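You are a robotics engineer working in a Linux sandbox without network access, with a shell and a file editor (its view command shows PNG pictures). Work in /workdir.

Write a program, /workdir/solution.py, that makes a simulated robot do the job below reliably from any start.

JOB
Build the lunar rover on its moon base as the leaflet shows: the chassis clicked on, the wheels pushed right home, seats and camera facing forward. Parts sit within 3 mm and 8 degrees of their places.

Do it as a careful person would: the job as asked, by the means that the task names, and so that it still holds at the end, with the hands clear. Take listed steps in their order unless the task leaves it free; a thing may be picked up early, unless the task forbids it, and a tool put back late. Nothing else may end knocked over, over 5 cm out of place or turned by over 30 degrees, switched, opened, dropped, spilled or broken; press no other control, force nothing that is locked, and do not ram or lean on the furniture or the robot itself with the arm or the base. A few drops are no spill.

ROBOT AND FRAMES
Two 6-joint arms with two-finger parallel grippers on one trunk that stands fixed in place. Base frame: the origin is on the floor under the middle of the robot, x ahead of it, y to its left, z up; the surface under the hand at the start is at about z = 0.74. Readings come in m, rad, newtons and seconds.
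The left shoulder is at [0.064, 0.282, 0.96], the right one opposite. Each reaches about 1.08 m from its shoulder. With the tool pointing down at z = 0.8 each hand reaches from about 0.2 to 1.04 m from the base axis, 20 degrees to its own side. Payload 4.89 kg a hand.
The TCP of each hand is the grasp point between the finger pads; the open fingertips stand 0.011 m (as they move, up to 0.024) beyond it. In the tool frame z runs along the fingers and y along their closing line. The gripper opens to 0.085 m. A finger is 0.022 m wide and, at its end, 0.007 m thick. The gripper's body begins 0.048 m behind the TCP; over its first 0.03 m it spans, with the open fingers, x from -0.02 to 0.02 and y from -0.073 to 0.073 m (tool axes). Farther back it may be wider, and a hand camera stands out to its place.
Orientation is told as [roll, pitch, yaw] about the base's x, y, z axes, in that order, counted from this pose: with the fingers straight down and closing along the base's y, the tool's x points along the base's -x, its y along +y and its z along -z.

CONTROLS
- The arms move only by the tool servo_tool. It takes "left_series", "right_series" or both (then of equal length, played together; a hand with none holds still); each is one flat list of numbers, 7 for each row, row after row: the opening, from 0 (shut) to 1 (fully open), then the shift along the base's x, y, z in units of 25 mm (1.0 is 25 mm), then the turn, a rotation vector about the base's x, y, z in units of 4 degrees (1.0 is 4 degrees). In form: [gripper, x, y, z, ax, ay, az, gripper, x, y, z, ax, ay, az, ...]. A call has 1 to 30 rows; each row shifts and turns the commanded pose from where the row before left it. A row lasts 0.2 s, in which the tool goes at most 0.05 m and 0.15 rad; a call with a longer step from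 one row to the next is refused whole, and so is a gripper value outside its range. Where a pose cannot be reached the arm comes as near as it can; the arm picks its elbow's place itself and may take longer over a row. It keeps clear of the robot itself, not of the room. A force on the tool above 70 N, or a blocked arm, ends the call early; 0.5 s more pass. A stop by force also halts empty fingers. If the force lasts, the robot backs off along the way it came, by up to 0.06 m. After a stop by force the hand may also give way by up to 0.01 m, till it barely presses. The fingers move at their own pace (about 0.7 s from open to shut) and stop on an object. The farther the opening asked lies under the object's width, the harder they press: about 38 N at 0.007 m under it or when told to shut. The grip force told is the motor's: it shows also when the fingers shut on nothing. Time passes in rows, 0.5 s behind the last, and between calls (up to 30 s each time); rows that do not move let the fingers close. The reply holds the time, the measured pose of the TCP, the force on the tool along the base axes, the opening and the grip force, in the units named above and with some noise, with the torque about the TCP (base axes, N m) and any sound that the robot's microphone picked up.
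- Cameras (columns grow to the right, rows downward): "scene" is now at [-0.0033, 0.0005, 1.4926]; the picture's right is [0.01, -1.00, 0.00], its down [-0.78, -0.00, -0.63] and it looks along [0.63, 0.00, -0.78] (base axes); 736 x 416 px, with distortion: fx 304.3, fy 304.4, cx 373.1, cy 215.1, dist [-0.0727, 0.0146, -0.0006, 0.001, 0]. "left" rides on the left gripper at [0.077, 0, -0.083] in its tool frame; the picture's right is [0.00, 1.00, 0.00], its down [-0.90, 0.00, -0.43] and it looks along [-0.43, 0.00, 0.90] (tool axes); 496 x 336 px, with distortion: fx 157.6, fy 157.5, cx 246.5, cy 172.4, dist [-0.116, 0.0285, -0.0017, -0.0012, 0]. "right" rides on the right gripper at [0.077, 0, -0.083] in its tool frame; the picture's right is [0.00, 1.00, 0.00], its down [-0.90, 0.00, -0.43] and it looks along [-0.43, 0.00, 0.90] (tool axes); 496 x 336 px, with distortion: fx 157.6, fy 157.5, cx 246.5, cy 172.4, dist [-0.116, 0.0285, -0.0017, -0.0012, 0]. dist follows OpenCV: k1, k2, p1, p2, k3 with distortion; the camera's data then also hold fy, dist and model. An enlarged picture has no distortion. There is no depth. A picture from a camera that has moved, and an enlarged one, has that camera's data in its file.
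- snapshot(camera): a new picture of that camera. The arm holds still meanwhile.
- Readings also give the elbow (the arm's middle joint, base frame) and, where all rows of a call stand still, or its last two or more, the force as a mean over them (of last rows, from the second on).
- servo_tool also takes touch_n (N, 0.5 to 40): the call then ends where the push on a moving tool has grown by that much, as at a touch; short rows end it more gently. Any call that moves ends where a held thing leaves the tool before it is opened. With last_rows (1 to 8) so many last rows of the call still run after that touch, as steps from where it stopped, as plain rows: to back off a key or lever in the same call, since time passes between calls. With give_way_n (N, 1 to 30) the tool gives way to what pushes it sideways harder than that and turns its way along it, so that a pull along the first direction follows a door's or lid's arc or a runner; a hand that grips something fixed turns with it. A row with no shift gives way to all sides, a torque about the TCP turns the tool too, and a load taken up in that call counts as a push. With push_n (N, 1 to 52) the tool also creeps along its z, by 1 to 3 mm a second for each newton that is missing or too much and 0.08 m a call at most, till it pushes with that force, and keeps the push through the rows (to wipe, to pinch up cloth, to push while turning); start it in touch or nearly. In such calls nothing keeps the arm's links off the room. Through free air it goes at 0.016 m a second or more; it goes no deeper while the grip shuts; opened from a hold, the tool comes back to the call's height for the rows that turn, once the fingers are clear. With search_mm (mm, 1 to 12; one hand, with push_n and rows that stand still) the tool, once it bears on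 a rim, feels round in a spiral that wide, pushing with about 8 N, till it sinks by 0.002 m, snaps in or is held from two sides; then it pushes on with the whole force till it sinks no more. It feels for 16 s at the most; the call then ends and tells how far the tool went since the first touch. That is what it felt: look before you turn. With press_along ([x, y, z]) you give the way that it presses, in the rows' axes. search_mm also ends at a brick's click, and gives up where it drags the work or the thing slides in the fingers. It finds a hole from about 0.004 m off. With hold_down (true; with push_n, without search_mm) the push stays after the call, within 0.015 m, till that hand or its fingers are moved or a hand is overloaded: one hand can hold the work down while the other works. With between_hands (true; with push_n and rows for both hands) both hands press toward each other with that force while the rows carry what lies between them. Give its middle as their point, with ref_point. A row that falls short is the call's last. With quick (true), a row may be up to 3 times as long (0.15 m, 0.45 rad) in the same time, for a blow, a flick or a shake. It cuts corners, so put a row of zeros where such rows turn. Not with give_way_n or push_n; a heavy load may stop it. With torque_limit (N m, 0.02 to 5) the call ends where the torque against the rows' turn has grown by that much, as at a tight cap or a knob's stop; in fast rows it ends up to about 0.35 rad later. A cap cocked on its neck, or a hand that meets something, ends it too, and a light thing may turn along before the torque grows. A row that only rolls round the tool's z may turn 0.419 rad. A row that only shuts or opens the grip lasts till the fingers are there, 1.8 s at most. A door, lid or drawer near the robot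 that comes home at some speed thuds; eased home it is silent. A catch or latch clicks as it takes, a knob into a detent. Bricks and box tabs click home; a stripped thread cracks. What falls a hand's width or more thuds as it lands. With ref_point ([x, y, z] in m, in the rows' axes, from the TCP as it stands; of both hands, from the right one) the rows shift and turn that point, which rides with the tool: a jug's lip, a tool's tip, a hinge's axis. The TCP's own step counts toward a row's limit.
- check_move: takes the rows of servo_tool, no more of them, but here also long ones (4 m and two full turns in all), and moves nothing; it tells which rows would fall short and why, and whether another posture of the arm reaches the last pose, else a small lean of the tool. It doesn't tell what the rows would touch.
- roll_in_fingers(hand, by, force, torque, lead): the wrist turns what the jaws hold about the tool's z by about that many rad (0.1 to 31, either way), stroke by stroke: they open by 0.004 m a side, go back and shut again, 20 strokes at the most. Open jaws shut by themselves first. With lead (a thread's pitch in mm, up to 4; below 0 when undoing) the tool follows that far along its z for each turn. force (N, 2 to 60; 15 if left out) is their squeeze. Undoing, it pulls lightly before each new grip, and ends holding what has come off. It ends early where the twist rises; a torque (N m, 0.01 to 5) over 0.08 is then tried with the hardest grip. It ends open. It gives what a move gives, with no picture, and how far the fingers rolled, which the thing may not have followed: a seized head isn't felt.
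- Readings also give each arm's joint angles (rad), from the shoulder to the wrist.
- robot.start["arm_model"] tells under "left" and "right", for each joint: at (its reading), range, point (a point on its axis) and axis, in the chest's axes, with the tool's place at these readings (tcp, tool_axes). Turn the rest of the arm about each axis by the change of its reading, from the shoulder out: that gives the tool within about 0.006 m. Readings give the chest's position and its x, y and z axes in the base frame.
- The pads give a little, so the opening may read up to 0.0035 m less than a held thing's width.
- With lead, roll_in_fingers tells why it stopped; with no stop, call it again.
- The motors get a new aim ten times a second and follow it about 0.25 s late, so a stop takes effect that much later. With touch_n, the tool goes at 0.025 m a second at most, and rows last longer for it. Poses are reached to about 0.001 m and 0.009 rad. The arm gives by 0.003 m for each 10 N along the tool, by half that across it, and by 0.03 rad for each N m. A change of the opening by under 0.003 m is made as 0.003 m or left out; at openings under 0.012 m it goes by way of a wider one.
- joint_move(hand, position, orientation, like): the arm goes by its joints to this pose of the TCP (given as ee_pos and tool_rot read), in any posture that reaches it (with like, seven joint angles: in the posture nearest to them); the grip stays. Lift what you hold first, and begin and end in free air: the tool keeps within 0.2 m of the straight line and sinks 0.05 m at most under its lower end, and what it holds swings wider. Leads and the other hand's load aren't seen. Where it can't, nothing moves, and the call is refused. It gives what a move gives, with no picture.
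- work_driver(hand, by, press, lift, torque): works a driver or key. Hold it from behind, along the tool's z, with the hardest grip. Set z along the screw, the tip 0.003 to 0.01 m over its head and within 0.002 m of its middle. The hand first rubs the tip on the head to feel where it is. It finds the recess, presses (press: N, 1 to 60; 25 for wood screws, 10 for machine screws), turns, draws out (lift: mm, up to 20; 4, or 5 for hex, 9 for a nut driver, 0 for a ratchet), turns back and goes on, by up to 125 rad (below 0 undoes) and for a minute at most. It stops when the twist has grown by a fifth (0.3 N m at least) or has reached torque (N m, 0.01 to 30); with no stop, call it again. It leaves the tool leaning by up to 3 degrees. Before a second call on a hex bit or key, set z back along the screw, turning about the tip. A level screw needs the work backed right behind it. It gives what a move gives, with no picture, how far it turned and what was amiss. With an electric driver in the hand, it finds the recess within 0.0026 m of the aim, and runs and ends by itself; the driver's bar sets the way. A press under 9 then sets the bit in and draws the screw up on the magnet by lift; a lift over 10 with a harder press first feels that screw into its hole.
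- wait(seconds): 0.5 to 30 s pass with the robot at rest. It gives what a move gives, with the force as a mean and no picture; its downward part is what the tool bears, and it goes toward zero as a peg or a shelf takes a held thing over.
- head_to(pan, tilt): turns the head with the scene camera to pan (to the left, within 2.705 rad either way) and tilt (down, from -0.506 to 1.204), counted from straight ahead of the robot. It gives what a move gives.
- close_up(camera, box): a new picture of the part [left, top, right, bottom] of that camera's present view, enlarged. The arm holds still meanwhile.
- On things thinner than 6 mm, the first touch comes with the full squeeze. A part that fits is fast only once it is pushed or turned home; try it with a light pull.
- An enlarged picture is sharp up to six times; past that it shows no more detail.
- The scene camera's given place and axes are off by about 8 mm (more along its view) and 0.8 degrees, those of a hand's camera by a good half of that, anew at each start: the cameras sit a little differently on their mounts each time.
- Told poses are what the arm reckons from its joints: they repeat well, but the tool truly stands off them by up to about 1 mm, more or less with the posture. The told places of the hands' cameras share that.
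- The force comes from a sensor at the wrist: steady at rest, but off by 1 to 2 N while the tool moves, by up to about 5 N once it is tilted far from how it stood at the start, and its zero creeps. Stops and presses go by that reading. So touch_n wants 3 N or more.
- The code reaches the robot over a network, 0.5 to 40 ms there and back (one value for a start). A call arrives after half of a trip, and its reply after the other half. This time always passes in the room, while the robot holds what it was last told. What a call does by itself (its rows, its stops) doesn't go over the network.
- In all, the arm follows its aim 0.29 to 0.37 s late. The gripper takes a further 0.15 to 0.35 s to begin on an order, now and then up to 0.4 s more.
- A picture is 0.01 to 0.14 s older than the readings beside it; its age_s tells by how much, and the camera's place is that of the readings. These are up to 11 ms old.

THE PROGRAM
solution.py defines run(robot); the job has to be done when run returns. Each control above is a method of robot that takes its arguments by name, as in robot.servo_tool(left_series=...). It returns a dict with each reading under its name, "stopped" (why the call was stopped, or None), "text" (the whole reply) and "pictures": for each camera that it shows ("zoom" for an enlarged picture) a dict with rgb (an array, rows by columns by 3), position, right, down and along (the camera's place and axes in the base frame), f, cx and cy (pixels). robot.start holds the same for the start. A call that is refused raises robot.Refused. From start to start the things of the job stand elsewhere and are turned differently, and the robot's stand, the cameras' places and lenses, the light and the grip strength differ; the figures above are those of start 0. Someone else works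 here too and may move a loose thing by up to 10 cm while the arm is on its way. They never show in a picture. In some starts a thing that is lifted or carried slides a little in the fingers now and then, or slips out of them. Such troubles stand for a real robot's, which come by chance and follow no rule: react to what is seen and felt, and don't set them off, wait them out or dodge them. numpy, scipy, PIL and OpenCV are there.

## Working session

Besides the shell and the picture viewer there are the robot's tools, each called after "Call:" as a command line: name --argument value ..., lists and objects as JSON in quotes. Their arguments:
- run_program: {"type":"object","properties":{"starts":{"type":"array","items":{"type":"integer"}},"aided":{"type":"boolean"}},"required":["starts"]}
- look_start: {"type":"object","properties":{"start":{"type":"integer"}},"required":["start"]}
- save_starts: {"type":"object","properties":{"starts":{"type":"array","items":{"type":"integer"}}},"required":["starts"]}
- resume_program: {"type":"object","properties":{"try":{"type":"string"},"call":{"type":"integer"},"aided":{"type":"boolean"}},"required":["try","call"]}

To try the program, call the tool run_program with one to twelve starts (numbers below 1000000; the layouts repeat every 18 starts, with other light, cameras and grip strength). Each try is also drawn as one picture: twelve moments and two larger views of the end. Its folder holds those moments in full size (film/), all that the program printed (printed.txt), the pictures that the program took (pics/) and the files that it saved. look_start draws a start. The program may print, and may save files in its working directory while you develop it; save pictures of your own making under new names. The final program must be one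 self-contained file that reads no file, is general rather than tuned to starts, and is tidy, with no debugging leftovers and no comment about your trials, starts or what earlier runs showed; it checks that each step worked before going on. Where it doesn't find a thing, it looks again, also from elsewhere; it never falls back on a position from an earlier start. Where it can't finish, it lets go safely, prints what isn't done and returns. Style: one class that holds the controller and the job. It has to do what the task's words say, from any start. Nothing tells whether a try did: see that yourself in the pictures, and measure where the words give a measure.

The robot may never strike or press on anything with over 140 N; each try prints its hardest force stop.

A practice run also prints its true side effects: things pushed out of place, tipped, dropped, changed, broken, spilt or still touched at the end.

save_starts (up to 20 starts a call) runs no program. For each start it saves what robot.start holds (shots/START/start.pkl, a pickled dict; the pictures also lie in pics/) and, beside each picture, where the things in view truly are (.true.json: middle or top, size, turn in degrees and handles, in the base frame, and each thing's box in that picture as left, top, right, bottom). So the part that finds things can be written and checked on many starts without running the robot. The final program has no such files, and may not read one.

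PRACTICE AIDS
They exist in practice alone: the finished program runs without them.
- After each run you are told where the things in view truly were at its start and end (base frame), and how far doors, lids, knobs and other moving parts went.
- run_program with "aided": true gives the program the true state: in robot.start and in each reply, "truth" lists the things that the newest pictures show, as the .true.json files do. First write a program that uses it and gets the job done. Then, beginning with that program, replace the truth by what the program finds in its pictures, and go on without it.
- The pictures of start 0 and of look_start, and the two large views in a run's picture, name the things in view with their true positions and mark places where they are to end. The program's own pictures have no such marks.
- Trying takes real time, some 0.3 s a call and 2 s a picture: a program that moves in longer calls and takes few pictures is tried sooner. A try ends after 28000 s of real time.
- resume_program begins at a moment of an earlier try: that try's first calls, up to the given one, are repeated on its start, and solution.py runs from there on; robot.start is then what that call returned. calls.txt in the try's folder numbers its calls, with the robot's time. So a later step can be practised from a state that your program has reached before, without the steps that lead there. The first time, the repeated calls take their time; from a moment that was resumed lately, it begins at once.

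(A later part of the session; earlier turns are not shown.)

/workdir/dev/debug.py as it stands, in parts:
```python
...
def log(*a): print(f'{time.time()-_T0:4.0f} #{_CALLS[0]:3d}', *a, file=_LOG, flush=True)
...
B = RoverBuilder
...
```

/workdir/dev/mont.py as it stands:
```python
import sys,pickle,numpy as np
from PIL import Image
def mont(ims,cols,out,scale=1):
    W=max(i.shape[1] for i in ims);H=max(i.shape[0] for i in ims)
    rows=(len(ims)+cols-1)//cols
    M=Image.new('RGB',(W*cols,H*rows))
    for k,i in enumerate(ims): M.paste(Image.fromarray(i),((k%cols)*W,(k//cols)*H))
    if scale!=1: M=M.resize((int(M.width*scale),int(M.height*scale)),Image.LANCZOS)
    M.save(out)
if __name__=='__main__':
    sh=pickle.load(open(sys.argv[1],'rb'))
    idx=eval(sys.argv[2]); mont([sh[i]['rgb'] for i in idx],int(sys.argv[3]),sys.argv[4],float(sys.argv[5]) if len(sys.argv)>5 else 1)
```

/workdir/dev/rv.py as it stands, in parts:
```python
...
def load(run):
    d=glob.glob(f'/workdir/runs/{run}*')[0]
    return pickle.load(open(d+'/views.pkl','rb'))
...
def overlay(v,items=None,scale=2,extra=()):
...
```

```bash
cd /workdir/runs; cat > ../dev/lg.sh <<'EOF'
#!/bin/bash
grep -v " flat \| rover d" /workdir/runs/$1/log.txt | cut -c1-${2:-200}
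EOF
chmod +x ../dev/lg.sh; ../dev/lg.sh 018_start1 | sed 's/free d.*err/err/'
```

```text
  20 # 26 calib left [ 2.31  1.6  -6.17] err [-0.2  0.1  0. ]
  21 # 27    > ['left hand out of reach, approached as far as the arm can: row 5 (row 5: joint 3 at its end (1 is at the shoulder); short by 0.018 m and 0.0 rad)']
  33 # 41 calib right [-1.76 -0.23 -6.69] err [-0.6  0.4  0. ]
  67 # 41 spot 32s chassis[782 205] wheel[ 549 -407] wheel[ 610 -408] wheel[ 610 -307] wheel[ 551 -307] seat[514 286] seat[591 237] console[649 137] chest[593 292] camera[632  88] battery[580  74] roo
  67 # 41 STEP chassis
  83 # 47  locate chassis n2 m0.74 lead0.19 T0 [788.2  204.65 759.63] err [ 0.2 -0.3 -0.1] 3.0s
  83 # 47  plan chassis side1 ax1 c2.0 tilt 0/0 0.3s
  92 # 55  took chassis w55.9 f17.6
  99 # 58  held d[-0.4 -0.8 -0.3] r[0. 0. 0.] sup 0.82/0.84 err [-0.6  0.9  0.1]
 103 # 61  held d[0.1 0.4 0.1] r[0. 0. 0.] sup 0.82/0.84 err [-0.2  0.4  0.7]
 105 # 63   contact {'touch_n': 4.5} [-0.2 -0.3  7.4] F [-0.8 -1.  -0.5]
 133 # 64    > ['the left tool went since the first touch: [0.0002, -0.0004, -0.004]']
 133 # 64   contact {'push_n': 8, 'search_mm': 3} [-0.7  0.1 -3.1] F [-0.9 -3.8  7.9]
 137 # 67  held d[-0.5 -0.1 -4.6] r[-0.3 -1.7  0.1] sup 0.87/0.95 err [-0.2  0.6  0.8]
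 142 # 71   contact {'touch_n': 4.5} [-0.2  0.2  1.5] F [-0.6 -1.2  0.4]
 144 # 74  in_place chassis True d[0. 0. 0.] r0.0 sup 0.78
 153 # 81   contact {'touch_n': 5} [-8.1  0.7 12.5] F [-0.1 -0.2  1.1]
 156 # 82    > ['heard: snap']
 156 # 82   contact {'push_n': 30} [-8.1  0.5 10.8] F [ 6.5  4.9 29.1]
 157 # 84 STEP front left wheel
 164 # 90  locate wheel n2 m0.70 lead0.36 T91 [ 609.38 -306.28  772.77] err [-0.6  0.7  0.8] 2.3s
 173 # 94  locate wheel n2 m0.70 lead0.33 T89 [ 549.51 -306.13  772.63] err [-0.5  0.9  0.6] 2.5s
 182 #101  locate roof n2 m0.87 lead0.39 T0 [ 690.55 -341.28  755.87] err [-0.5  0.7  0.8] 1.9s
 188 #105  locate mast n2 m0.64 lead0.47 T0 [ 580.64 -210.51  784.15] err [-0.4  0.5  0.4] 1.3s
 191 #105  plan wheel side-1 ax1 c-0.2 tilt 1/0 3.2s
 198 #113  took wheel w47.6 f17.7
 202 #115  held d[-0.8  0.3 -0.7] r[0. 0. 0.] sup 0.85/0.86 err [-0.4  1.3  1.8]
 206 #120  held d[0.2 0.3 0.1] r[0. 0. 0.] sup 0.64/0.64 err [-0.4  1.1  1.1]
 208 #122   contact {'touch_n': 4.5} [-63.7 -58.9   6.7] F [2.7 1.8 1.3]
 223 #123    > ['the right tool went since the first touch: [0.0008, -0.0089, 0.0001]', 'stopped in row 3 (right hand): it sank and bears again, or is held from two sides; the commanded pose is now th
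 223 #123   contact {'push_n': 8, 'search_mm': 3} [-66.6 -34.5   6.8] F [ 0.4 -0.8 -0.6]
 227 #126  held d[-0.3 -0.  -0.2] r[0. 0. 0.] sup 0.75/0.76 err [-1.1  0.6  1.9]
 231 #128   contact {'touch_n': 4.5} [-64.2 -42.7   7.1] F [-0.6  0.4 -0.8]
 232 #131  in_place wheel True d[ 0.2 -0.9  0. ] r0.1 sup 0.76
 232 #131 STEP front right wheel
 236 #131  plan wheel side-1 ax1 c-0.5 tilt 1/0 4.0s
 243 #139  took wheel w47.3 f17.8
 247 #142  held d[-1.4  0.4 -0.7] r[-0.  -0.5 -0.2] sup 0.51/0.86 err [-0.2  1.8  0.9]
 250 #145  held d[ 0.4 -0.2 -0.2] r[-0.  -0.   0.1] sup 0.51/0.71 err [-0.1  0.6  1.2]
 252 #147   contact {'touch_n': 4.5} [-64.4  60.2   6.5] F [ 0.8  0.1 -0. ]
 257 #148    > ['the right tool went since the first touch: [0.0036, 0.017, 0.0003]', 'stopped in row 3 (right hand): it sank and bears again, or is held from two sides; the commanded pose is now the 
 257 #148   contact {'push_n': 8, 'search_mm': 3} [-64.2  42.8   7. ] F [-0.8  1.8 -0.4]
 259 #152  in_place wheel True d[ 0.   0.1 -0. ] r0.3 sup 0.61
 259 #152 STEP rear left wheel
 265 #157  locate wheel n2 m0.68 lead0.33 T91 [ 609.44 -406.1   772.42] err [-0.6  0.9  0.4] 1.5s
 272 #164  locate wheel n2 m0.71 lead0.33 T89 [ 549.44 -406.25  772.4 ] err [-0.6  0.7  0.4] 1.7s
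 276 #164  plan wheel side-1 ax1 c-0.7 tilt 1/0 3.7s
 286 #175  took wheel w47.3 f17.7
 291 #179  held d[-0.4  0.3 -0.3] r[0. 0. 0.] sup 0.76/0.79 err [-0.7  0.4  1.8]
 294 #182  held d[-0.3 -0.1 -0.3] r[0. 0. 0.] sup 0.67/0.67 err [-0.2  0.4  2. ]
 296 #184   contact {'touch_n': 4.5} [ 64.4 -59.4   6.6] F [-0.7 -0.2  0.1]
 301 #185    > ['the right tool went since the first touch: [-0.004, -0.0168, 0.0002]', 'stopped in row 3 (right hand): it sank and bears again, or is held from two sides; the commanded pose is now th
 301 #185   contact {'push_n': 8, 'search_mm': 3} [ 64.9 -41.1   7.2] F [ 0.5  0.  -0.5]
 303 #189  in_place wheel True d[-0.1 -0.2  0. ] r0.0 sup 0.82
 303 #189 STEP rear right wheel
 306 #189  plan wheel side-1 ax1 c-0.7 tilt 1/0 3.0s
 314 #198  took wheel w47.6 f17.8
 318 #202  held d[-1.5  0.2 -0.7] r[-0.   0.2 -0.1] sup 0.54/0.86 err [-0.7  1.1  0.6]
 321 #205  held d[ 0.9 -0.  -0.2] r[0.  0.2 0. ] sup 0.51/0.72 err [-0.3  0.7  0.9]
 323 #207   contact {'touch_n': 4.5} [63.3 60.5  6.6] F [-1.4 -0.4  0. ]
 344 #208    > ['the right tool went since the first touch: [-0.0016, 0.007, 0.0003]', 'stopped in row 3 (right hand): it sank and bears again, or is held from two sides; the commanded pose is now the
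 344 #208   contact {'push_n': 8, 'search_mm': 3} [66.1 38.1  7. ] F [-0.3  0.6 -0.5]
 347 #211  held d[-0.1  0.1  0.2] r[ 0.1 -0.1  0. ] sup 0.53/0.73 err [-1.1  0.4  1.6]
 350 #213   contact {'touch_n': 4.5} [65.1 61.8  6.6] F [ 0.5  1.  -0.9]
 356 #214    > ['the right tool went since the first touch: [0.0025, 0.0192, 0.0002]', 'stopped in row 3 (right hand): it sank and bears again, or is held from two sides; the commanded pose is now the
 356 #214   contact {'push_n': 8, 'search_mm': 3} [67.5 42.3  6.6] F [-0.4  1.  -0.3]
 359 #219  in_place wheel True d[-0.1  0.2 -0. ] r0.0 sup 0.68
 359 #219 STEP left seat
 367 #226  locate seat n2 m0.73 lead0.27 T0 [593.21 235.98 768.53] err [-0.8 -0.   1.5] 1.2s
 372 #230  locate chest n2 m0.75 lead0.07 T1 [594.65 291.18 758.79] err [-0.4  0.2  0.8] 1.2s
 373 #230  plan seat side1 ax0 c1.5 tilt 0/0 0.4s
 380 #240  took seat w23.9 f19.2
 388 #244  held d[-0.5  0.1 -0.4] r[0. 0. 0.] sup 0.87/0.88 err [ 0.2 -0.3  0.4]
 392 #247  held d[ 0.5 -0.1 -0. ] r[-1.1 -0.8 -0.8] sup 0.61/0.83 err [-0.1  0.2  0.9]
 395 #249   contact {'touch_n': 4.5} [  8.9 -14.4  12.5] F [-1.1 -0.6  0.8]
 398 #252  in_place seat True d[ 0.1 -0.   0. ] r0.4 sup 0.82
 398 #252 STEP right seat
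 403 #256  locate seat n2 m0.70 lead0.21 T1 [515.55 285.07 767.98] err [-0.5  0.1  1. ] 1.3s
 403 #256  plan seat side1 ax0 c2.1 tilt 1/0 0.2s
 409 #264  took seat w23.9 f17.8
 418 #268  held d[-1.  -0.  -1.9] r[-1.3  0.1 -2.7] sup 0.81/0.51 err [-0.1 -0.1  1.5]
 422 #271  held d[0.3 0.1 0.2] r[0. 0. 0.] sup 0.79/0.77 err [-0.3  0.8  1. ]
 425 #273   contact {'touch_n': 4.5} [ 9.1 14.5 19.5] F [-0.5 -1.  -0.3]
 429 #274    > ['the left tool went since the first touch: [0.0, 0.0002, -0.0064]', 'stopped in row 3 (left hand): it sank and bears again, or is held from two sides; the commanded pose is now the mea
 429 #274   contact {'push_n': 8, 'search_mm': 3} [ 9.5 14.8 12.4] F [-0.8 -1.1  0.7]
 431 #277  in_place seat True d[-0.3 -0.5  0. ] r2.0 sup 0.87
 431 #277 STEP console
 437 #283  locate console n2 m0.77 lead0.08 T0 [649.26 135.74 763.31] err [ 0.4 -0.3  0.3] 1.1s
 444 #288  locate camera n2 m0.81 lead0.19 T0 [634.2   87.75 767.39] err [ 0.2 -0.3  0.4] 1.6s
 444 #288  plan console side1 ax0 c1.0 tilt 0/0 0.4s
 452 #297  took console w21.6 f17.4
 460 #300  held d[-0.7  0.1 -0.6] r[-0.8  1.7 -0.7] sup 0.70/0.81 err [-0.3 -0.8 -0. ]
 464 #303  held d[0.1 0.1 0.1] r[0. 0. 0.] sup 0.70/0.72 err [-0.5 -1.   0.4]
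 468 #305   contact {'touch_n': 4.5} [-26.    0.7  17.4] F [-0.8 -0.8 -0.4]
 477 #306    > ['the left tool went since the first touch: [0.001, -0.0012, 0.0003]', 'stopped in row 3 (left hand): it sank and bears again, or is held from two sides; the commanded pose is now the m
 477 #306   contact {'push_n': 8, 'search_mm': 3} [-26.9   0.8  12. ] F [-0.  -1.7  0.8]
 481 #311  in_place console True d[-0.3  0.5 -0. ] r0.2 sup 0.84
 481 #311 STEP chest
 482 #311  plan chest side1 ax1 c2.6 tilt 15/15 1.1s
 491 #321  took chest w35.9 f17.2
 497 #325  held d[-1.6  0.2 -0.2] r[ 1.2 -0.3  0. ] sup 0.78/0.89 err [0.4 0.1 1.2]
 500 #328  held d[-1.7  0.5 -7.8] r[ 6.8 21.6 -2.5] sup 0.55/0.60 err [-0.1  0.1  9.4]
 508 #332   contact {'touch_n': 4.5} [-55.7  -0.2  19. ] F [-0.3  0.5  3.3]
 527 #333    > ['the left tool went since the first touch: [-0.0058, 0.0001, -0.001]', 'stopped in row 3 (left hand): it sank and bears again, or is held from two sides; the commanded pose is now the 
 527 #333   contact {'push_n': 8, 'search_mm': 3} [-49.9   0.8  17.9] F [-1.2 -1.2  2.8]
 530 #336  held d[-1.7 -0.7 -1.9] r[-6.7 -5.8  3.2] sup 0.50/0.56 err [-1.4 -0.1  0.7]
 534 #338   contact {'touch_n': 4.5} [-54.7  -0.5  16.4] F [-0.8 -1.7  2.1]
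 544 #339    > ['the left tool went since the first touch: [0.0005, -0.0001, 0.0003]', 'stopped in row 3 (left hand): it sank and bears again, or is held from two sides; the commanded pose is now the 
 544 #339   contact {'push_n': 8, 'search_mm': 3} [-55.   -0.5  16.3] F [-0.  -1.6  3.2]
 547 #342  held d[-14.2   0.   26. ] r[-1.4  7.5 -1.2] sup 0.46/0.54 err [ 23.5  -6.3 -14.4]
 559 #347 SETBACK Setback("the chest doesn't go home") sup 0.5129871446564989 ['build', 'push_on']
 569 #351   contact {'touch_n': 4} [ -65.1 -157.   -45.6] F [-0.4 -1.2  2.9]
 585 #368 spot 1s chest[750  70] camera[634  88] battery[580  74] roof[ 691 -341] mast[ 581 -211] dish[ 828 -401] mem 872
 595 #376  in_place console False d[ 5.9 -7.8 -2.3] r19.5 sup 0.17
 595 #376  in_place seat True d[0.4 0.  0.2] r0.8 sup 0.67
 595 #376  in_place seat True d[0.1 0.2 0.2] r1.1 sup 0.63
 595 #376  in_place wheel True d[-0.2 -0.4 -0.1] r2.2 sup 0.56
 596 #376  in_place wheel True d[-0.3 -0.4 -0.5] r0.5 sup 0.66
 596 #376  in_place wheel True d[ 0.2  0.3 -0.3] r0.3 sup 0.65
 596 #376  in_place wheel True d[ 0.1 -0.5 -0.6] r0.6 sup 0.64
 596 #376 STEP console
 607 #382  locate console n2 m0.79 lead0.19 T1 [679.44 -74.86 815.05] err [-0.7  0.2  0. ] 6.2s
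 607 #382  plan console side-1 ax1 c0.4 tilt 1/0 0.3s
 616 #390  took console w29.9 f17.4
 618 #392  held d[-1.4  0.4  0.9] r[-0.3 -0.8  0.4] sup 0.78/0.86 err [ 1.   0.8 -0.5]
 621 #395  held d[ 0.4  0.1 -0.4] r[-0.1  0.4 -0.2] sup 0.69/0.75 err [ 0.6  0.9 -0.4]
 625 #397   contact {'touch_n': 4.5} [-26.2   0.1  11.6] F [ 0.4 -1.   1.3]
 627 #400  in_place console True d[-0.1  0.   0. ] r0.0 sup 0.65
 627 #400 STEP chest
 637 #409  locate chest n2 m0.78 lead0.10 T0 [750.27  69.27 758.5 ] err [0.3 0.3 0.5] 1.7s
 638 #409  plan chest side1 ax1 c3.0 tilt 15/15 0.9s
 645 #417  took chest w35.9 f16.7
 648 #419  held d[0.3 0.1 2.1] r[ 0.   1.9 -0.3] sup 0.83/0.85 err [ 0.7 -0.   1.1]
 652 #423  held d[-4.   0.2 -5.5] r[-0.9 17.  -0.5] sup 0.54/0.63 err [ 1.9 -0.3  6.8]
 659 #427   contact {'touch_n': 4.5} [-56.4   0.2  19.9] F [ 1.2 -0.7  2.8]
 686 #428    > ['the left tool went since the first touch: [0.0017, 0.0001, -0.0021]']
 686 #428   contact {'push_n': 8, 'search_mm': 3} [-58.5  -0.5  18. ] F [-11.2   2.2   6.3]
 691 #431  held d[-0.2  0.8  9.2] r[-0.6  2.6 -0.6] sup 0.52/0.61 err [ 8.2 -1.1 -1.4]
 696 #434   contact {'touch_n': 4.5} [-54.2  -0.2  18.1] F [-0.5 -0.9  2.6]
 716 #435    > ['the left tool went since the first touch: [0.006, -0.0014, -0.0065]', 'stopped in row 3 (left hand): it sank and bears again, or is held from two sides; the commanded pose is now the 
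 716 #435   contact {'push_n': 8, 'search_mm': 3} [-60.7  -0.2  11.5] F [-0.9 -1.1  3.5]
 719 #440  in_place chest True d[-0.   0.1 -0. ] r0.3 sup 0.76
 719 #440 STEP camera
 725 #445  locate battery n2 m0.91 lead0.15 T0 [580.68  72.96 762.8 ] err [-0.3 -0.   0.1] 1.7s
 726 #445  plan camera side1 ax1 c0.7 tilt 15/15 0.7s
 734 #455  took camera w20.0 f18.1
 738 #457  held d[-0.6 -0.2 -0.4] r[0. 0. 0.] sup 0.76/0.80 err [ 0.1 -0.   1.1]
 743 #462  held d[0.2 0.2 0.1] r[0. 0. 0.] sup 0.78/0.83 err [-0.3 -0.1  0.1]
 747 #464   contact {'touch_n': 4.5} [-86.1  -0.   12.3] F [-1.7 -1.7  2.2]
 749 #467  in_place camera True d[ 0.1  0.1 -0. ] r0.7 sup 0.76
 749 #467 STEP battery
 750 #467  plan battery side1 ax1 c2.4 tilt 15/15 1.3s
 757 #476  took battery w38.0 f17.4
 760 #478  held d[-0.3 -0.2 -0.2] r[0. 0. 0.] sup 0.74/0.80 err [ 0.7 -0.2 -0.2]
 764 #481  held d[-0.3  0.5 -0.2] r[0. 0. 0.] sup 0.78/0.79 err [ 0.9 -0.1 -0.2]
 769 #483   contact {'touch_n': 4.5} [51.8 -0.3 12. ] F [-1.7 -1.5  0.8]
 771 #486  in_place battery True d[ 0.2 -0.2  0. ] r0.5 sup 0.79
 771 #486 STEP roof
 772 #486  plan roof side-1 ax1 c1.2 tilt 0/0 1.2s
 774 #488    > ['left hand out of reach, approached as far as the arm can: row 8 (row 8: joint 3 at its end (1 is at the shoulder); short by 0.029 m and 0.0 rad)']
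 784 #497  took roof w55.9 f16.9
 787 #499  held d[0.2 0.6 0.2] r[0. 0. 0.] sup 0.78/0.80 err [-0.4  0.4  0.3]
 790 #502  held d[-0.4 -0.  -0.3] r[0. 0. 0.] sup 0.89/0.91 err [-0.   0.2  0.3]
 794 #504   contact {'touch_n': 4.5} [52.2 -0.4 34.7] F [ 0.2 -0.1  0.2]
 796 #507  in_place roof True d[ 0. -0.  0.] r0.3 sup 0.87
 796 #507 STEP mast
 804 #507  plan mast side-1 ax1 c-0.4 tilt 0/0 7.5s
 814 #516  took mast w11.7 f17.9
 818 #520  held d[-2.2  0.2  2.1] r[-0.2  1.2  0.1] sup 0.59/0.67 err [ 1.2 -0.3 -1.3]
 822 #523  held d[-0.2  0.4  0.5] r[ 0.4  0.4 -0.2] sup 0.56/0.63 err [ 1.6  1.  -2.2]
 825 #525   contact {'touch_n': 4.5} [87.2  0.1 19.6] F [-2.1 -0.2 -0.5]
 850 #526    > ['the right tool went since the first touch: [0.0015, 0.0002, -0.0021]']
 850 #526   contact {'push_n': 8, 'search_mm': 3} [86.6  0.2  7.6] F [2.8 1.9 8.7]
 854 #529  held d[ 0.  -0.  -2.6] r[-0.1  0.8 -0.1] sup 0.61/0.66 err [ 1.2  0.7 -1.5]
 858 #531   contact {'touch_n': 4.5} [87.4  0.1 10.7] F [0.2 0.1 0.7]
 861 #534  in_place mast True d[-0.1  0.  -0. ] r0.0 sup 0.70
 861 #534 STEP dish
 867 #538  locate dish n2 m0.90 lead0.24 T1 [ 821.78 -397.2   763.75] err [-0.2  0.8  1. ] 1.3s
 867 #538  plan dish side-1 ax1 c-0.7 tilt 1/0 0.9s
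 874 #546  took dish w48.1 f17.9
 878 #548  held d[-0.3  1.1 -2.1] r[-4.9  0.9  0. ] sup 0.76/0.72 err [-0.6  0.5  0.8]
 883 #553  held d[-0.1 -0.2 -0. ] r[0. 0. 0.] sup 0.80/0.82 err [-1.   0.6  1.5]
 888 #555   contact {'touch_n': 4.5} [88.1  0.1 74.9] F [ 0.1 -0.3  1.1]
 891 #558  in_place dish True d[-0.1 -0.   0. ] r0.0 sup 0.73
 901 #566  in_place dish True d[ 0.  -0.1  0.3] r0.5 sup 0.76
 901 #566  in_place roof True d[ 0.3 -0.1  0.5] r0.4 sup 0.64
 901 #566  in_place camera True d[ 0.1 -0.   0.1] r0.5 sup 0.67
 901 #566  in_place chest True d[ 0.1 -0.   0.6] r0.6 sup 0.71
 901 #566  in_place console True d[ 0.4  0.1 -0. ] r2.4 sup 0.64
 902 #566  in_place seat True d[-0.1  0.2  0.3] r0.7 sup 0.76
 902 #566  in_place seat True d[-0.3  0.7  0.4] r0.8 sup 0.69
 902 #566  in_place wheel True d[ 0.7 -0.7 -0.5] r2.3 sup 0.58
 902 #566  in_place wheel True d[-0.3 -0.4 -0.3] r0.5 sup 0.69
 902 #566  in_place wheel True d[ 0.4  0.3 -0.1] r0.5 sup 0.66
 902 #566  in_place wheel True d[ 0.4 -0.4 -0.5] r0.6 sup 0.64
 906 #569 END [] t 1101.1
```

View /workdir/runs/018_start1/film.png

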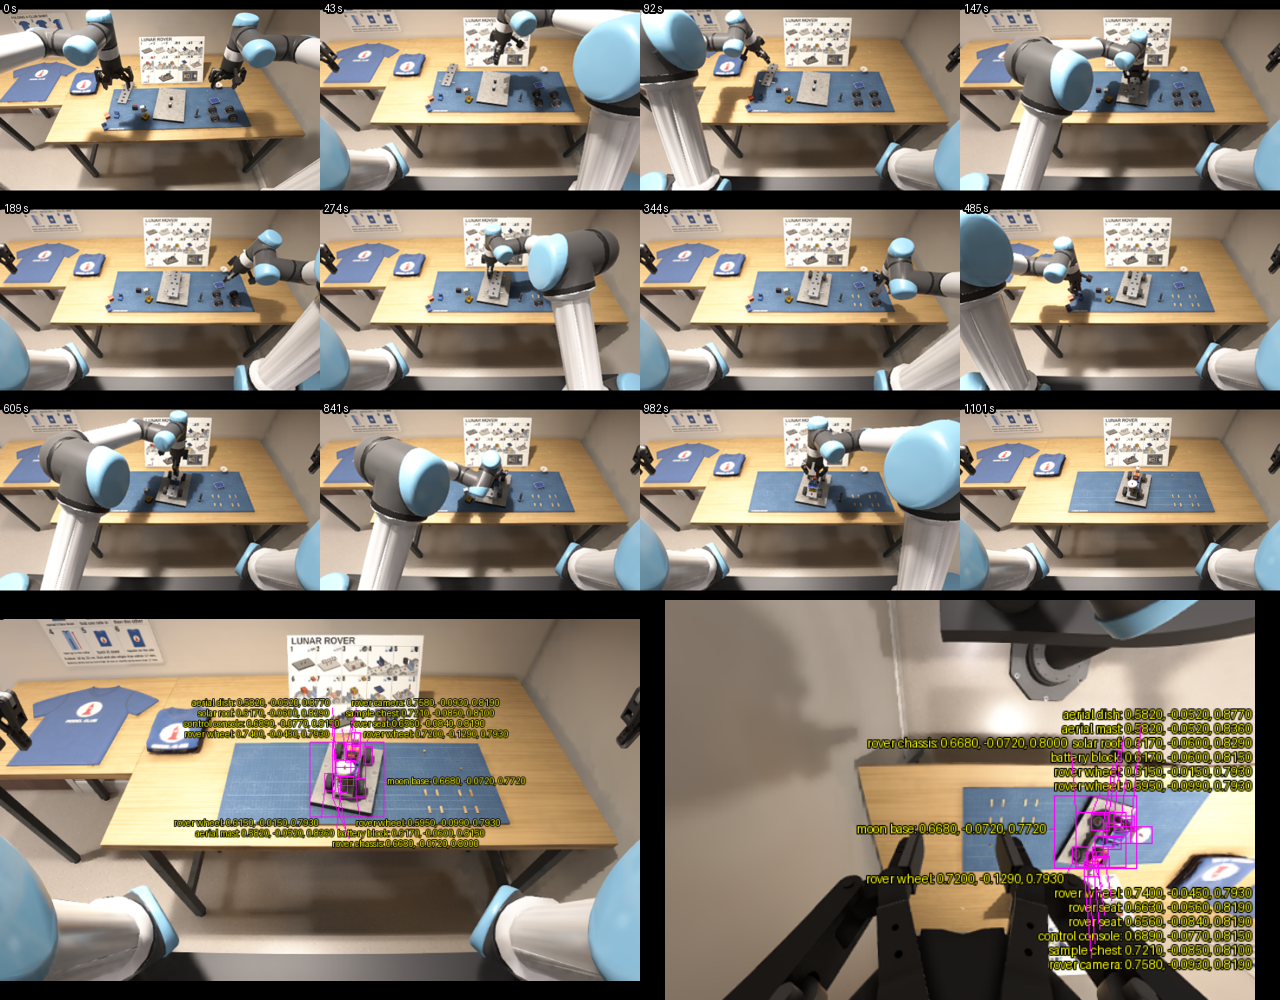

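```bash
cd /workdir/runs; ../dev/lg.sh 018_start0 170 | sed 's/free d.*err/err/' | grep -v "since the first" | tail -n +10; echo; ../dev/lg.sh 018_start3 170 | sed 's/free d.*err/err/' | grep -v "since the first"| tail -n +10 | head -40
```

```text
 117 # 70  took chassis w56.0 f18.4
 121 # 72  held d[-0.8  0.1  4.8] r[-0.4 -0.7  0. ] sup 0.73/0.76 err [ 0.2 -0.4  0. ]
 124 # 75  held d[ 0.3 -0.2  0.2] r[0. 0. 0.] sup 0.75/0.75 err [ 0.3 -0.1  0.6]
 128 # 77   contact {'touch_n': 4.5} [0.5 0.2 1.1] F [ 0.2 -0.4  0.1]
 129 # 80  in_place chassis True d[-0. -0.  0.] r0.0 sup 0.69
 137 # 85   contact {'touch_n': 5} [-8.   0.3 12.5] F [-0.4  0.7  1.6]
 140 # 86    > ['heard: snap']
 140 # 86   contact {'push_n': 30} [-7.9  0.3 10.8] F [ 4.8 -6.3 30.3]
 142 # 88 STEP front left wheel
 149 # 93  locate wheel n2 m0.70 lead0.36 T90 [ 557.13 -198.35  772.73] err [ 0.1 -0.4  0.7] 2.5s
 158 # 99  locate wheel n2 m0.69 lead0.30 T90 [ 497.2  -198.53  772.44] err [ 0.2 -0.5  0.4] 2.3s
 161 # 99  plan wheel side-1 ax1 c-0.3 tilt 0/0 3.1s
 169 #107  took wheel w48.0 f17.2
 172 #109  held d[-0.4 -0.2 -0.3] r[0. 0. 0.] sup 0.93/0.94 err [ 0.4 -0.8  0.5]
 175 #112  held d[0. 0. 0.] r[0. 0. 0.] sup 0.75/0.76 err [ 0.4 -0.6  0.9]
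 180 #114   contact {'touch_n': 4.5} [-64.5 -43.7   6.2] F [ 0.2 -1.3  0.3]
 182 #117  in_place wheel True d[ 0.2 -0.1  0. ] r0.4 sup 0.70
 182 #117 STEP front right wheel
 184 #117  plan wheel side-1 ax1 c-0.0 tilt 0/0 2.4s
 193 #127  took wheel w47.5 f16.8
 197 #129  held d[ 0.2  0.3 -0.3] r[-0.   0.1 -0.2] sup 0.47/0.83 err [ 0.5 -0.4  1.4]
 200 #132  held d[-0.1 -0.6 -0.1] r[0. 0. 0.] sup 0.57/0.58 err [-0.1 -0.2  0.6]
 202 #134   contact {'touch_n': 4.5} [-64.1  59.2   6.3] F [0.1 0.3 0.5]
 220 #135   contact {'push_n': 8, 'search_mm': 3} [-62.5  36.7   6.5] F [-1.3  2.3  0.6]
 223 #138  held d[-0.2  0.2 -0.1] r[0. 0. 0.] sup 0.69/0.68 err [ 0.6 -0.4  1.7]
 228 #142   contact {'touch_n': 4.5} [-64.   43.2   6.5] F [0.  1.  0.8]
 230 #147  in_place wheel True d[0.2 0.4 0. ] r0.1 sup 0.72
 230 #147 STEP rear left wheel
 237 #153  locate wheel n2 m0.72 lead0.37 T90 [ 556.92 -298.38  772.75] err [-0.1 -0.4  0.8] 2.4s
 243 #157  locate wheel n2 m0.72 lead0.35 T90 [ 496.92 -298.32  772.77] err [-0.1 -0.3  0.8] 1.9s
 248 #162  locate mast n2 m0.59 lead0.40 T0 [ 452.98 -314.04  783.83] err [-0.  -0.1  0.1] 1.0s
 251 #162  plan wheel side-1 ax1 c-0.5 tilt 0/0 3.1s
 260 #170  took wheel w47.3 f16.5
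 262 #172  held d[-0.5  0.1  7.9] r[-0.1 -0.7 -0.1] sup 0.34/0.94 err [0.1 0.2 0.7]
 265 #175  held d[-0.3  0.1 -0.2] r[0. 0. 0.] sup 0.80/0.83 err [0.5 0.  0.9]
 268 #178   contact {'touch_n': 4.5} [ 63.6 -62.2   6. ] F [-0.4 -0.5  0.3]
 287 #179   contact {'push_n': 8, 'search_mm': 3} [ 67.8 -56.9   9. ] F [-0.7 -6.3 -1.5]
 290 #182  held d[0.1 0.1 0.1] r[0. 0. 0.] sup 0.74/0.74 err [0.4 0.  0.6]
 292 #184   contact {'touch_n': 4.5} [ 64.5 -62.2   6.8] F [ 0.  -1.4  0.7]
 302 #185   contact {'push_n': 8, 'search_mm': 3} [ 59.4 -42.2   6.3] F [-0.6 -1.3  0.2]
 303 #188  in_place wheel True d[-0.2 -0.1  0. ] r0.3 sup 0.65
 303 #188 STEP rear right wheel
 305 #188  plan wheel side-1 ax1 c-0.5 tilt 0/0 1.9s
 307 #191 SETBACK Setback("the wheel isn't where it was") sup 0.33118258510604465 ['build', 'take']
 319 #207 spot 0s wheel[ 497 -298] seat[557 386] seat[495 351] console[570 316] chest[635 414] camera[561 223] battery[488  -2] roof[ 777 -311] mast[ 453 -314] dish[ 580 
 328 #215  in_place wheel True d[ 0.  -0.3 -0.3] r0.4 sup 0.68
 328 #215  in_place wheel True d[ 0.1  0.6 -0.7] r0.4 sup 0.65
 328 #215  in_place wheel True d[ 0.3 -0.3 -0.5] r0.4 sup 0.72
 328 #215 STEP rear right wheel
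 333 #219  locate wheel n2 m0.72 lead0.36 T90 [ 497.28 -298.55  772.71] err [ 0.3 -0.6  0.7] 1.4s
 335 #219  plan wheel side-1 ax1 c-0.5 tilt 0/0 2.0s
 343 #227  took wheel w47.5 f18.4
 347 #231  held d[-0.4 -0.2 -0.3] r[0. 0. 0.] sup 0.83/0.58 err [0.5 0.1 1.5]
 350 #234  held d[0.  0.3 0. ] r[0. 0. 0.] sup 0.62/0.63 err [-0.4  0.3  0.8]
 352 #236   contact {'touch_n': 4.5} [64.3 59.3  6.8] F [-0.9  0.6  0.8]
 371 #237   contact {'push_n': 8, 'search_mm': 3} [67.8 36.2  6.8] F [-0.6  2.3  0.6]
 375 #240  held d[ 0.1 -0.2  0.1] r[0. 0. 0.] sup 0.62/0.66 err [ 0.2 -0.5  1.4]
 380 #242   contact {'touch_n': 4.5} [64.9 43.5  6.8] F [-0.1  0.8  0.4]
 382 #245  in_place wheel True d[-0.   0.4  0. ] r0.3 sup 0.72
 382 #245 STEP left seat
 391 #252  locate seat n2 m0.68 lead0.34 T0 [497.23 350.44 768.5 ] err [0.2 0.4 1.5] 1.4s
 398 #260  locate seat n2 m0.66 lead0.23 T1 [558.05 384.65 768.69] err [0.  0.7 1.7] 1.3s
 398 #260  plan seat side1 ax0 c0.9 tilt 0/0 0.4s
 405 #268  took seat w24.0 f18.5
 409 #271  held d[-0.4  0.2 -0.3] r[0. 0. 0.] sup 0.80/0.83 err [0.7 0.4 1.3]
 413 #274  held d[ 0.1 -0.2  0.1] r[0. 0. 0.] sup 0.86/0.88 err [0.8 0.2 0.8]
 417 #277   contact {'touch_n': 4.5} [  9.  -14.9  12.7] F [ 0.1 -0.3  1.2]
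 420 #282  in_place seat True d[ 0.   0.3 -0. ] r0.3 sup 0.82
 420 #282 STEP right seat
 420 #282  plan seat side1 ax0 c1.9 tilt 1/0 0.2s
 428 #290  took seat w24.0 f18.1
 436 #294  held d[-0.6 -0.  -0.4] r[0. 0. 0.] sup 0.89/0.90 err [ 1.  -0.4  1.3]
 440 #297  held d[-0.1 -0.1 -0. ] r[0. 0. 0.] sup 0.69/0.72 err [ 0.8 -0.3  1.3]
 442 #299   contact {'touch_n': 4.5} [ 9.  14.5 18.8] F [ 0.4 -1.   0.1]
 452 #300   contact {'push_n': 8, 'search_mm': 3} [ 9.3 13.8 13.1] F [-0.1  0.9 -0.1]
 454 #303  in_place seat True d[ 0.3 -0.1 -0. ] r0.3 sup 0.93
 454 #303 STEP console
 455 #303  plan console side1 ax1 c-0.4 tilt 0/0 0.7s
 464 #313  took console w30.0 f16.8
 468 #315  held d[0.1 0.2 0.1] r[0. 0. 0.] sup 0.76/0.79 err [0.3 0.  1.9]
 474 #319  held d[ 3.2 -0.3 -3.1] r[-2.1  2.2 -2.2] sup 0.52/0.69 err [0.2 3.5 4.4]
 481 #323   contact {'touch_n': 4.5} [-25.5   0.8  24.3] F [-0.6 -0.   0.8]
 493 #324   contact {'push_n': 8, 'search_mm': 3} [-21.   -0.4  16.8] F [ 1.  -0.1  1.4]
 497 #326   contact {'touch_n': 5} [-22.1  -0.7  24. ] F [ 0.1 -0.6 -0.5]
 497 #326 SETBACK Setback('the console met something on its way to the rover') sup 0.6681234323920405 ['build', 'push_on']
 504 #329   contact {'touch_n': 4} [-200.    22.6  -34.8] F [-0.1 -0.5  0.8]
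 521 #346 spot 2s console[681 167] chest[635 414] camera[561 223] battery[488  -2] roof[ 777 -311] mast[ 453 -314] dish[ 580 -419] mem 882
 529 #352  in_place seat True d[ 0.3 -0.1  0.1] r0.3 sup 0.80
 529 #352  in_place seat True d[-0.1 -0.1  0.1] r0.3 sup 0.85
 530 #352  in_place wheel True d[-0.1  0.4 -0.1] r0.3 sup 0.69
 530 #352  in_place wheel True d[-0.2 -0.3 -0.1] r0.4 sup 0.71
 530 #352  in_place wheel True d[ 0.1  0.6 -0.6] r0.3 sup 0.66
 530 #352  in_place wheel True d[ 0.2 -0.3 -0.4] r0.0 sup 0.72
 530 #352 STEP console
 540 #360  locate console n2 m0.76 lead0.13 T0 [680.62 165.99 763.79] err [ 0.6 -0.2  0.8] 1.6s
 540 #360  plan console side1 ax1 c-0.1 tilt 0/0 0.4s
 550 #369  took console w30.0 f18.1
 555 #373  held d[-3.   0.2  2.2] r[ 0.6  2.4 -0. ] sup 0.84/0.91 err [ 0.6 -2.6 -2.3]
 560 #376  held d[ 8.9  0.6 -8.4] r[0.7 2.1 0.7] sup 0.69/0.68 err [0.8 5.7 6.7]
 565 #379 SETBACK Setback('the left arm falls short of its aim') sup 0.6694996214056023 ['build', 'push_on', 'move']
 574 #383   contact {'touch_n': 4} [-199.     1.7  -33.9] F [-0.1 -0.1  1.2]
 591 #399 spot 2s console[661 165] chest[635 414] camera[561 223] battery[488  -2] roof[ 777 -311] mast[ 453 -314] dish[ 580 -419] mem 882
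 601 #407  in_place seat True d[ 0.2 -0.1  0.2] r0.3 sup 0.81
 601 #407  in_place seat True d[-0.1 -0.1  0.2] r0.6 sup 0.84
 601 #407  in_place wheel True d[-0.3  0.4 -0.1] r0.3 sup 0.68
 602 #407  in_place wheel True d[-0.  -0.3 -0.1] r0.3 sup 0.72
 602 #407  in_place wheel True d[-0.   0.5 -0.5] r0.3 sup 0.66
 602 #407  in_place wheel True d[ 0.3 -0.3 -0.4] r0.2 sup 0.69
 602 #407 STEP console
 611 #414  locate console n2 m0.76 lead0.14 T0 [659.65 163.49 763.65] err [0.6 0.3 0.6] 1.8s
 611 #414  plan console side1 ax1 c-0.1 tilt 0/0 0.4s
 616 #418 SETBACK Setback("the console isn't where it was") sup 0.0712984248537339 ['build', 'take']
 631 #432 spot 2s console[739 174] chest[635 414] camera[561 223] battery[488  -2] roof[ 777 -311] mast[ 453 -314] dish[ 580 -419] mem 882
 641 #441  in_place seat True d[ 0.3 -0.1 -0.1] r0.4 sup 0.80
 641 #441  in_place seat True d[-0.  -0.  -0.1] r0.5 sup 0.85
 641 #441  in_place wheel True d[-0.1  0.5 -0.4] r0.3 sup 0.70
 641 #441  in_place wheel True d[-0.2 -0.3 -0.4] r0.3 sup 0.67
 641 #441  in_place wheel True d[ 0.1  0.6 -0.9] r0.3 sup 0.64
 642 #441  in_place wheel True d[ 0.2 -0.3 -0.6] r0.0 sup 0.68
 642 #441 STEP console
 650 #448  locate console n2 m0.79 lead0.15 T0 [738.5  173.36 763.92] err [0.5 0.2 0.9] 1.5s
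 650 #448  plan console side1 ax1 c-0.1 tilt 0/0 0.4s
 659 #457  took console w30.0 f18.6
 662 #459  held d[-2.8 -0.2  2.7] r[-0.1  2.6  1. ] sup 0.83/0.90 err [-0.4 -2.6 -2.2]
 666 #462  held d[ -6.2  -0.1 -15.5] r[ -2.5 -49.4  -1.2] sup 0.50/0.65 err [ 0.1 -8.7 14. ]
 671 #464   contact {'touch_n': 4.5} [-25.4   0.2  12.6] F [-0.3 -2.6 -1.1]
 673 #467  in_place console False d[-1.   1.3 -0. ] r0.9 sup 0.28
 673 #467 SETBACK Setback("the console isn't in its place") sup 0.27735996122620404 ['build']
 674 #470    > ['left hand out of reach, approached as far as the arm can: row 3 (row 3: joint 3 at its end (1 is at the shoulder); short by 0.02 m and 0.0 rad)']
 674 #470 END ['console', 'chest', 'camera', 'battery', 'roof', 'mast', 'dish'] t 901.6

 110 # 63  took chassis w56.0 f17.7
 113 # 65  held d[-0.1  0.4 -0.1] r[0. 0. 0.] sup 0.62/0.64 err [0.1 0.1 0.8]
 118 # 70  held d[-0.3 -0.1 -0.2] r[0. 0. 0.] sup 0.70/0.71 err [-0.   0.   0.9]
 121 # 72   contact {'touch_n': 4.5} [-0.1  0.4  1.9] F [ 0.1 -0.8  1.6]
 124 # 76  in_place chassis True d[-0.  0.  0.] r0.0 sup 0.66
 127 # 79   contact {'touch_n': 5} [-7.4  0.1 12.5] F [ 1.  -0.2  2.2]
 129 # 80    > ['heard: snap']
 129 # 80   contact {'push_n': 30} [-7.6  0.  10.4] F [-1.  -8.2 30.5]
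 131 # 82 STEP front left wheel
 143 # 87  locate wheel n2 m0.68 lead0.32 T90 [ 555.84 -153.75  773.41] err [ 0.8 -0.8  1.4] 2.3s
 151 # 92  locate wheel n2 m0.68 lead0.32 T90 [ 495.86 -154.33  773.49] err [ 0.9 -0.3  1.5] 2.2s
 154 # 92  plan wheel side-1 ax1 c0.1 tilt 0/15 3.0s
 163 #100  took wheel w48.0 f17.2
 167 #102  held d[-0.6 -0.3 -0.5] r[0. 0. 0.] sup 0.84/0.87 err [ 1.3 -1.7  1.2]
 170 #105  held d[0.1 0.3 0.1] r[0. 0. 0.] sup 0.78/0.77 err [ 1.4 -1.6  1.2]
 172 #107   contact {'touch_n': 4.5} [-64.3 -60.3   6.6] F [0.3 0.8 1.4]
 177 #108   contact {'push_n': 8, 'search_mm': 3} [-64.2 -43.7   7.2] F [ 0.2 -0.9  0.4]
 179 #111  in_place wheel True d[ 0.1 -0.1  0. ] r0.1 sup 0.73
 179 #111 STEP front right wheel
 182 #111  plan wheel side1 ax1 c0.4 tilt 0/0 2.2s
 191 #119 SETBACK Setback("the wheel isn't where it was") sup 0.3021033680148207 ['build', 'take']
 203 #135 spot 0s wheel[ 496 -154] wheel[ 495 -255] wheel[ 556 -255] seat[463 480] seat[630 481] console[578 456] chest[532 329] camera[547 243] battery[492 -57] roof[ 56
 211 #142  in_place wheel True d[ 0.6 -0.1 -0.1] r0.5 sup 0.54
 211 #142 STEP front right wheel
 219 #149  locate wheel n2 m0.69 lead0.33 T90 [ 495.64 -154.28  773.59] err [ 0.6 -0.3  1.6] 1.9s
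 222 #149  plan wheel side1 ax1 c0.4 tilt 0/0 2.5s
 227 #153 SETBACK Setback("the wheel isn't where it was") sup 0.3138369146183932 ['build', 'take']
 239 #168 spot 0s wheel[ 496 -154] wheel[ 495 -255] wheel[ 556 -255] seat[463 480] seat[630 481] console[578 456] chest[532 329] camera[547 243] battery[492 -57] roof[ 56
 246 #175  in_place wheel True d[ 0.3 -0.2 -0.5] r0.8 sup 0.55
 246 #175 STEP front right wheel
 255 #184  locate wheel n2 m0.69 lead0.34 T90 [ 495.83 -154.13  773.69] err [ 0.8 -0.1  1.7] 1.8s
 257 #184  plan wheel side1 ax1 c0.4 tilt 0/0 2.4s
 263 #188 SETBACK Setback("the wheel isn't where it was") sup 0.28315144234997475 ['build', 'take']
 275 #203 spot 0s wheel[ 496 -154] wheel[ 495 -255] wheel[ 556 -255] seat[463 480] seat[630 481] console[578 456] chest[532 329] camera[547 243] battery[492 -57] roof[ 56
 283 #212  in_place wheel True d[ 0.3 -0.2 -0.8] r1.0 sup 0.55
 283 #212 STEP front right wheel
 292 #219  locate wheel n2 m0.70 lead0.33 T90 [ 495.84 -154.23  773.28] err [ 0.8 -0.2  1.3] 1.9s
 294 #219  plan wheel side1 ax1 c0.4 tilt 0/0 2.6s
 300 #223 SETBACK Setback("the wheel isn't where it was") sup 0.31852211513949874 ['build', 'take']
 312 #239 spot 0s wheel[ 496 -154] wheel[ 495 -255] wheel[ 556 -255] seat[463 480] seat[630 481] console[578 456] chest[532 329] camera[547 243] battery[492 -57] roof[ 56
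```

```bash
cd /workdir/dev; python - <<'EOF'
from rv import *
A={v['call']:v for v in load('018_start0')};B={v['call']:v for v in load('018_start1')};C={v['call']:v for v in load('018_start3')}
mont([overlay(v,scale=1.5) for v in (A[315],A[319],A[373],A[376],B[325],B[328],C[119],A[191])],2,'/tmp/o.png')
EOF
```

```text
(no output)
```

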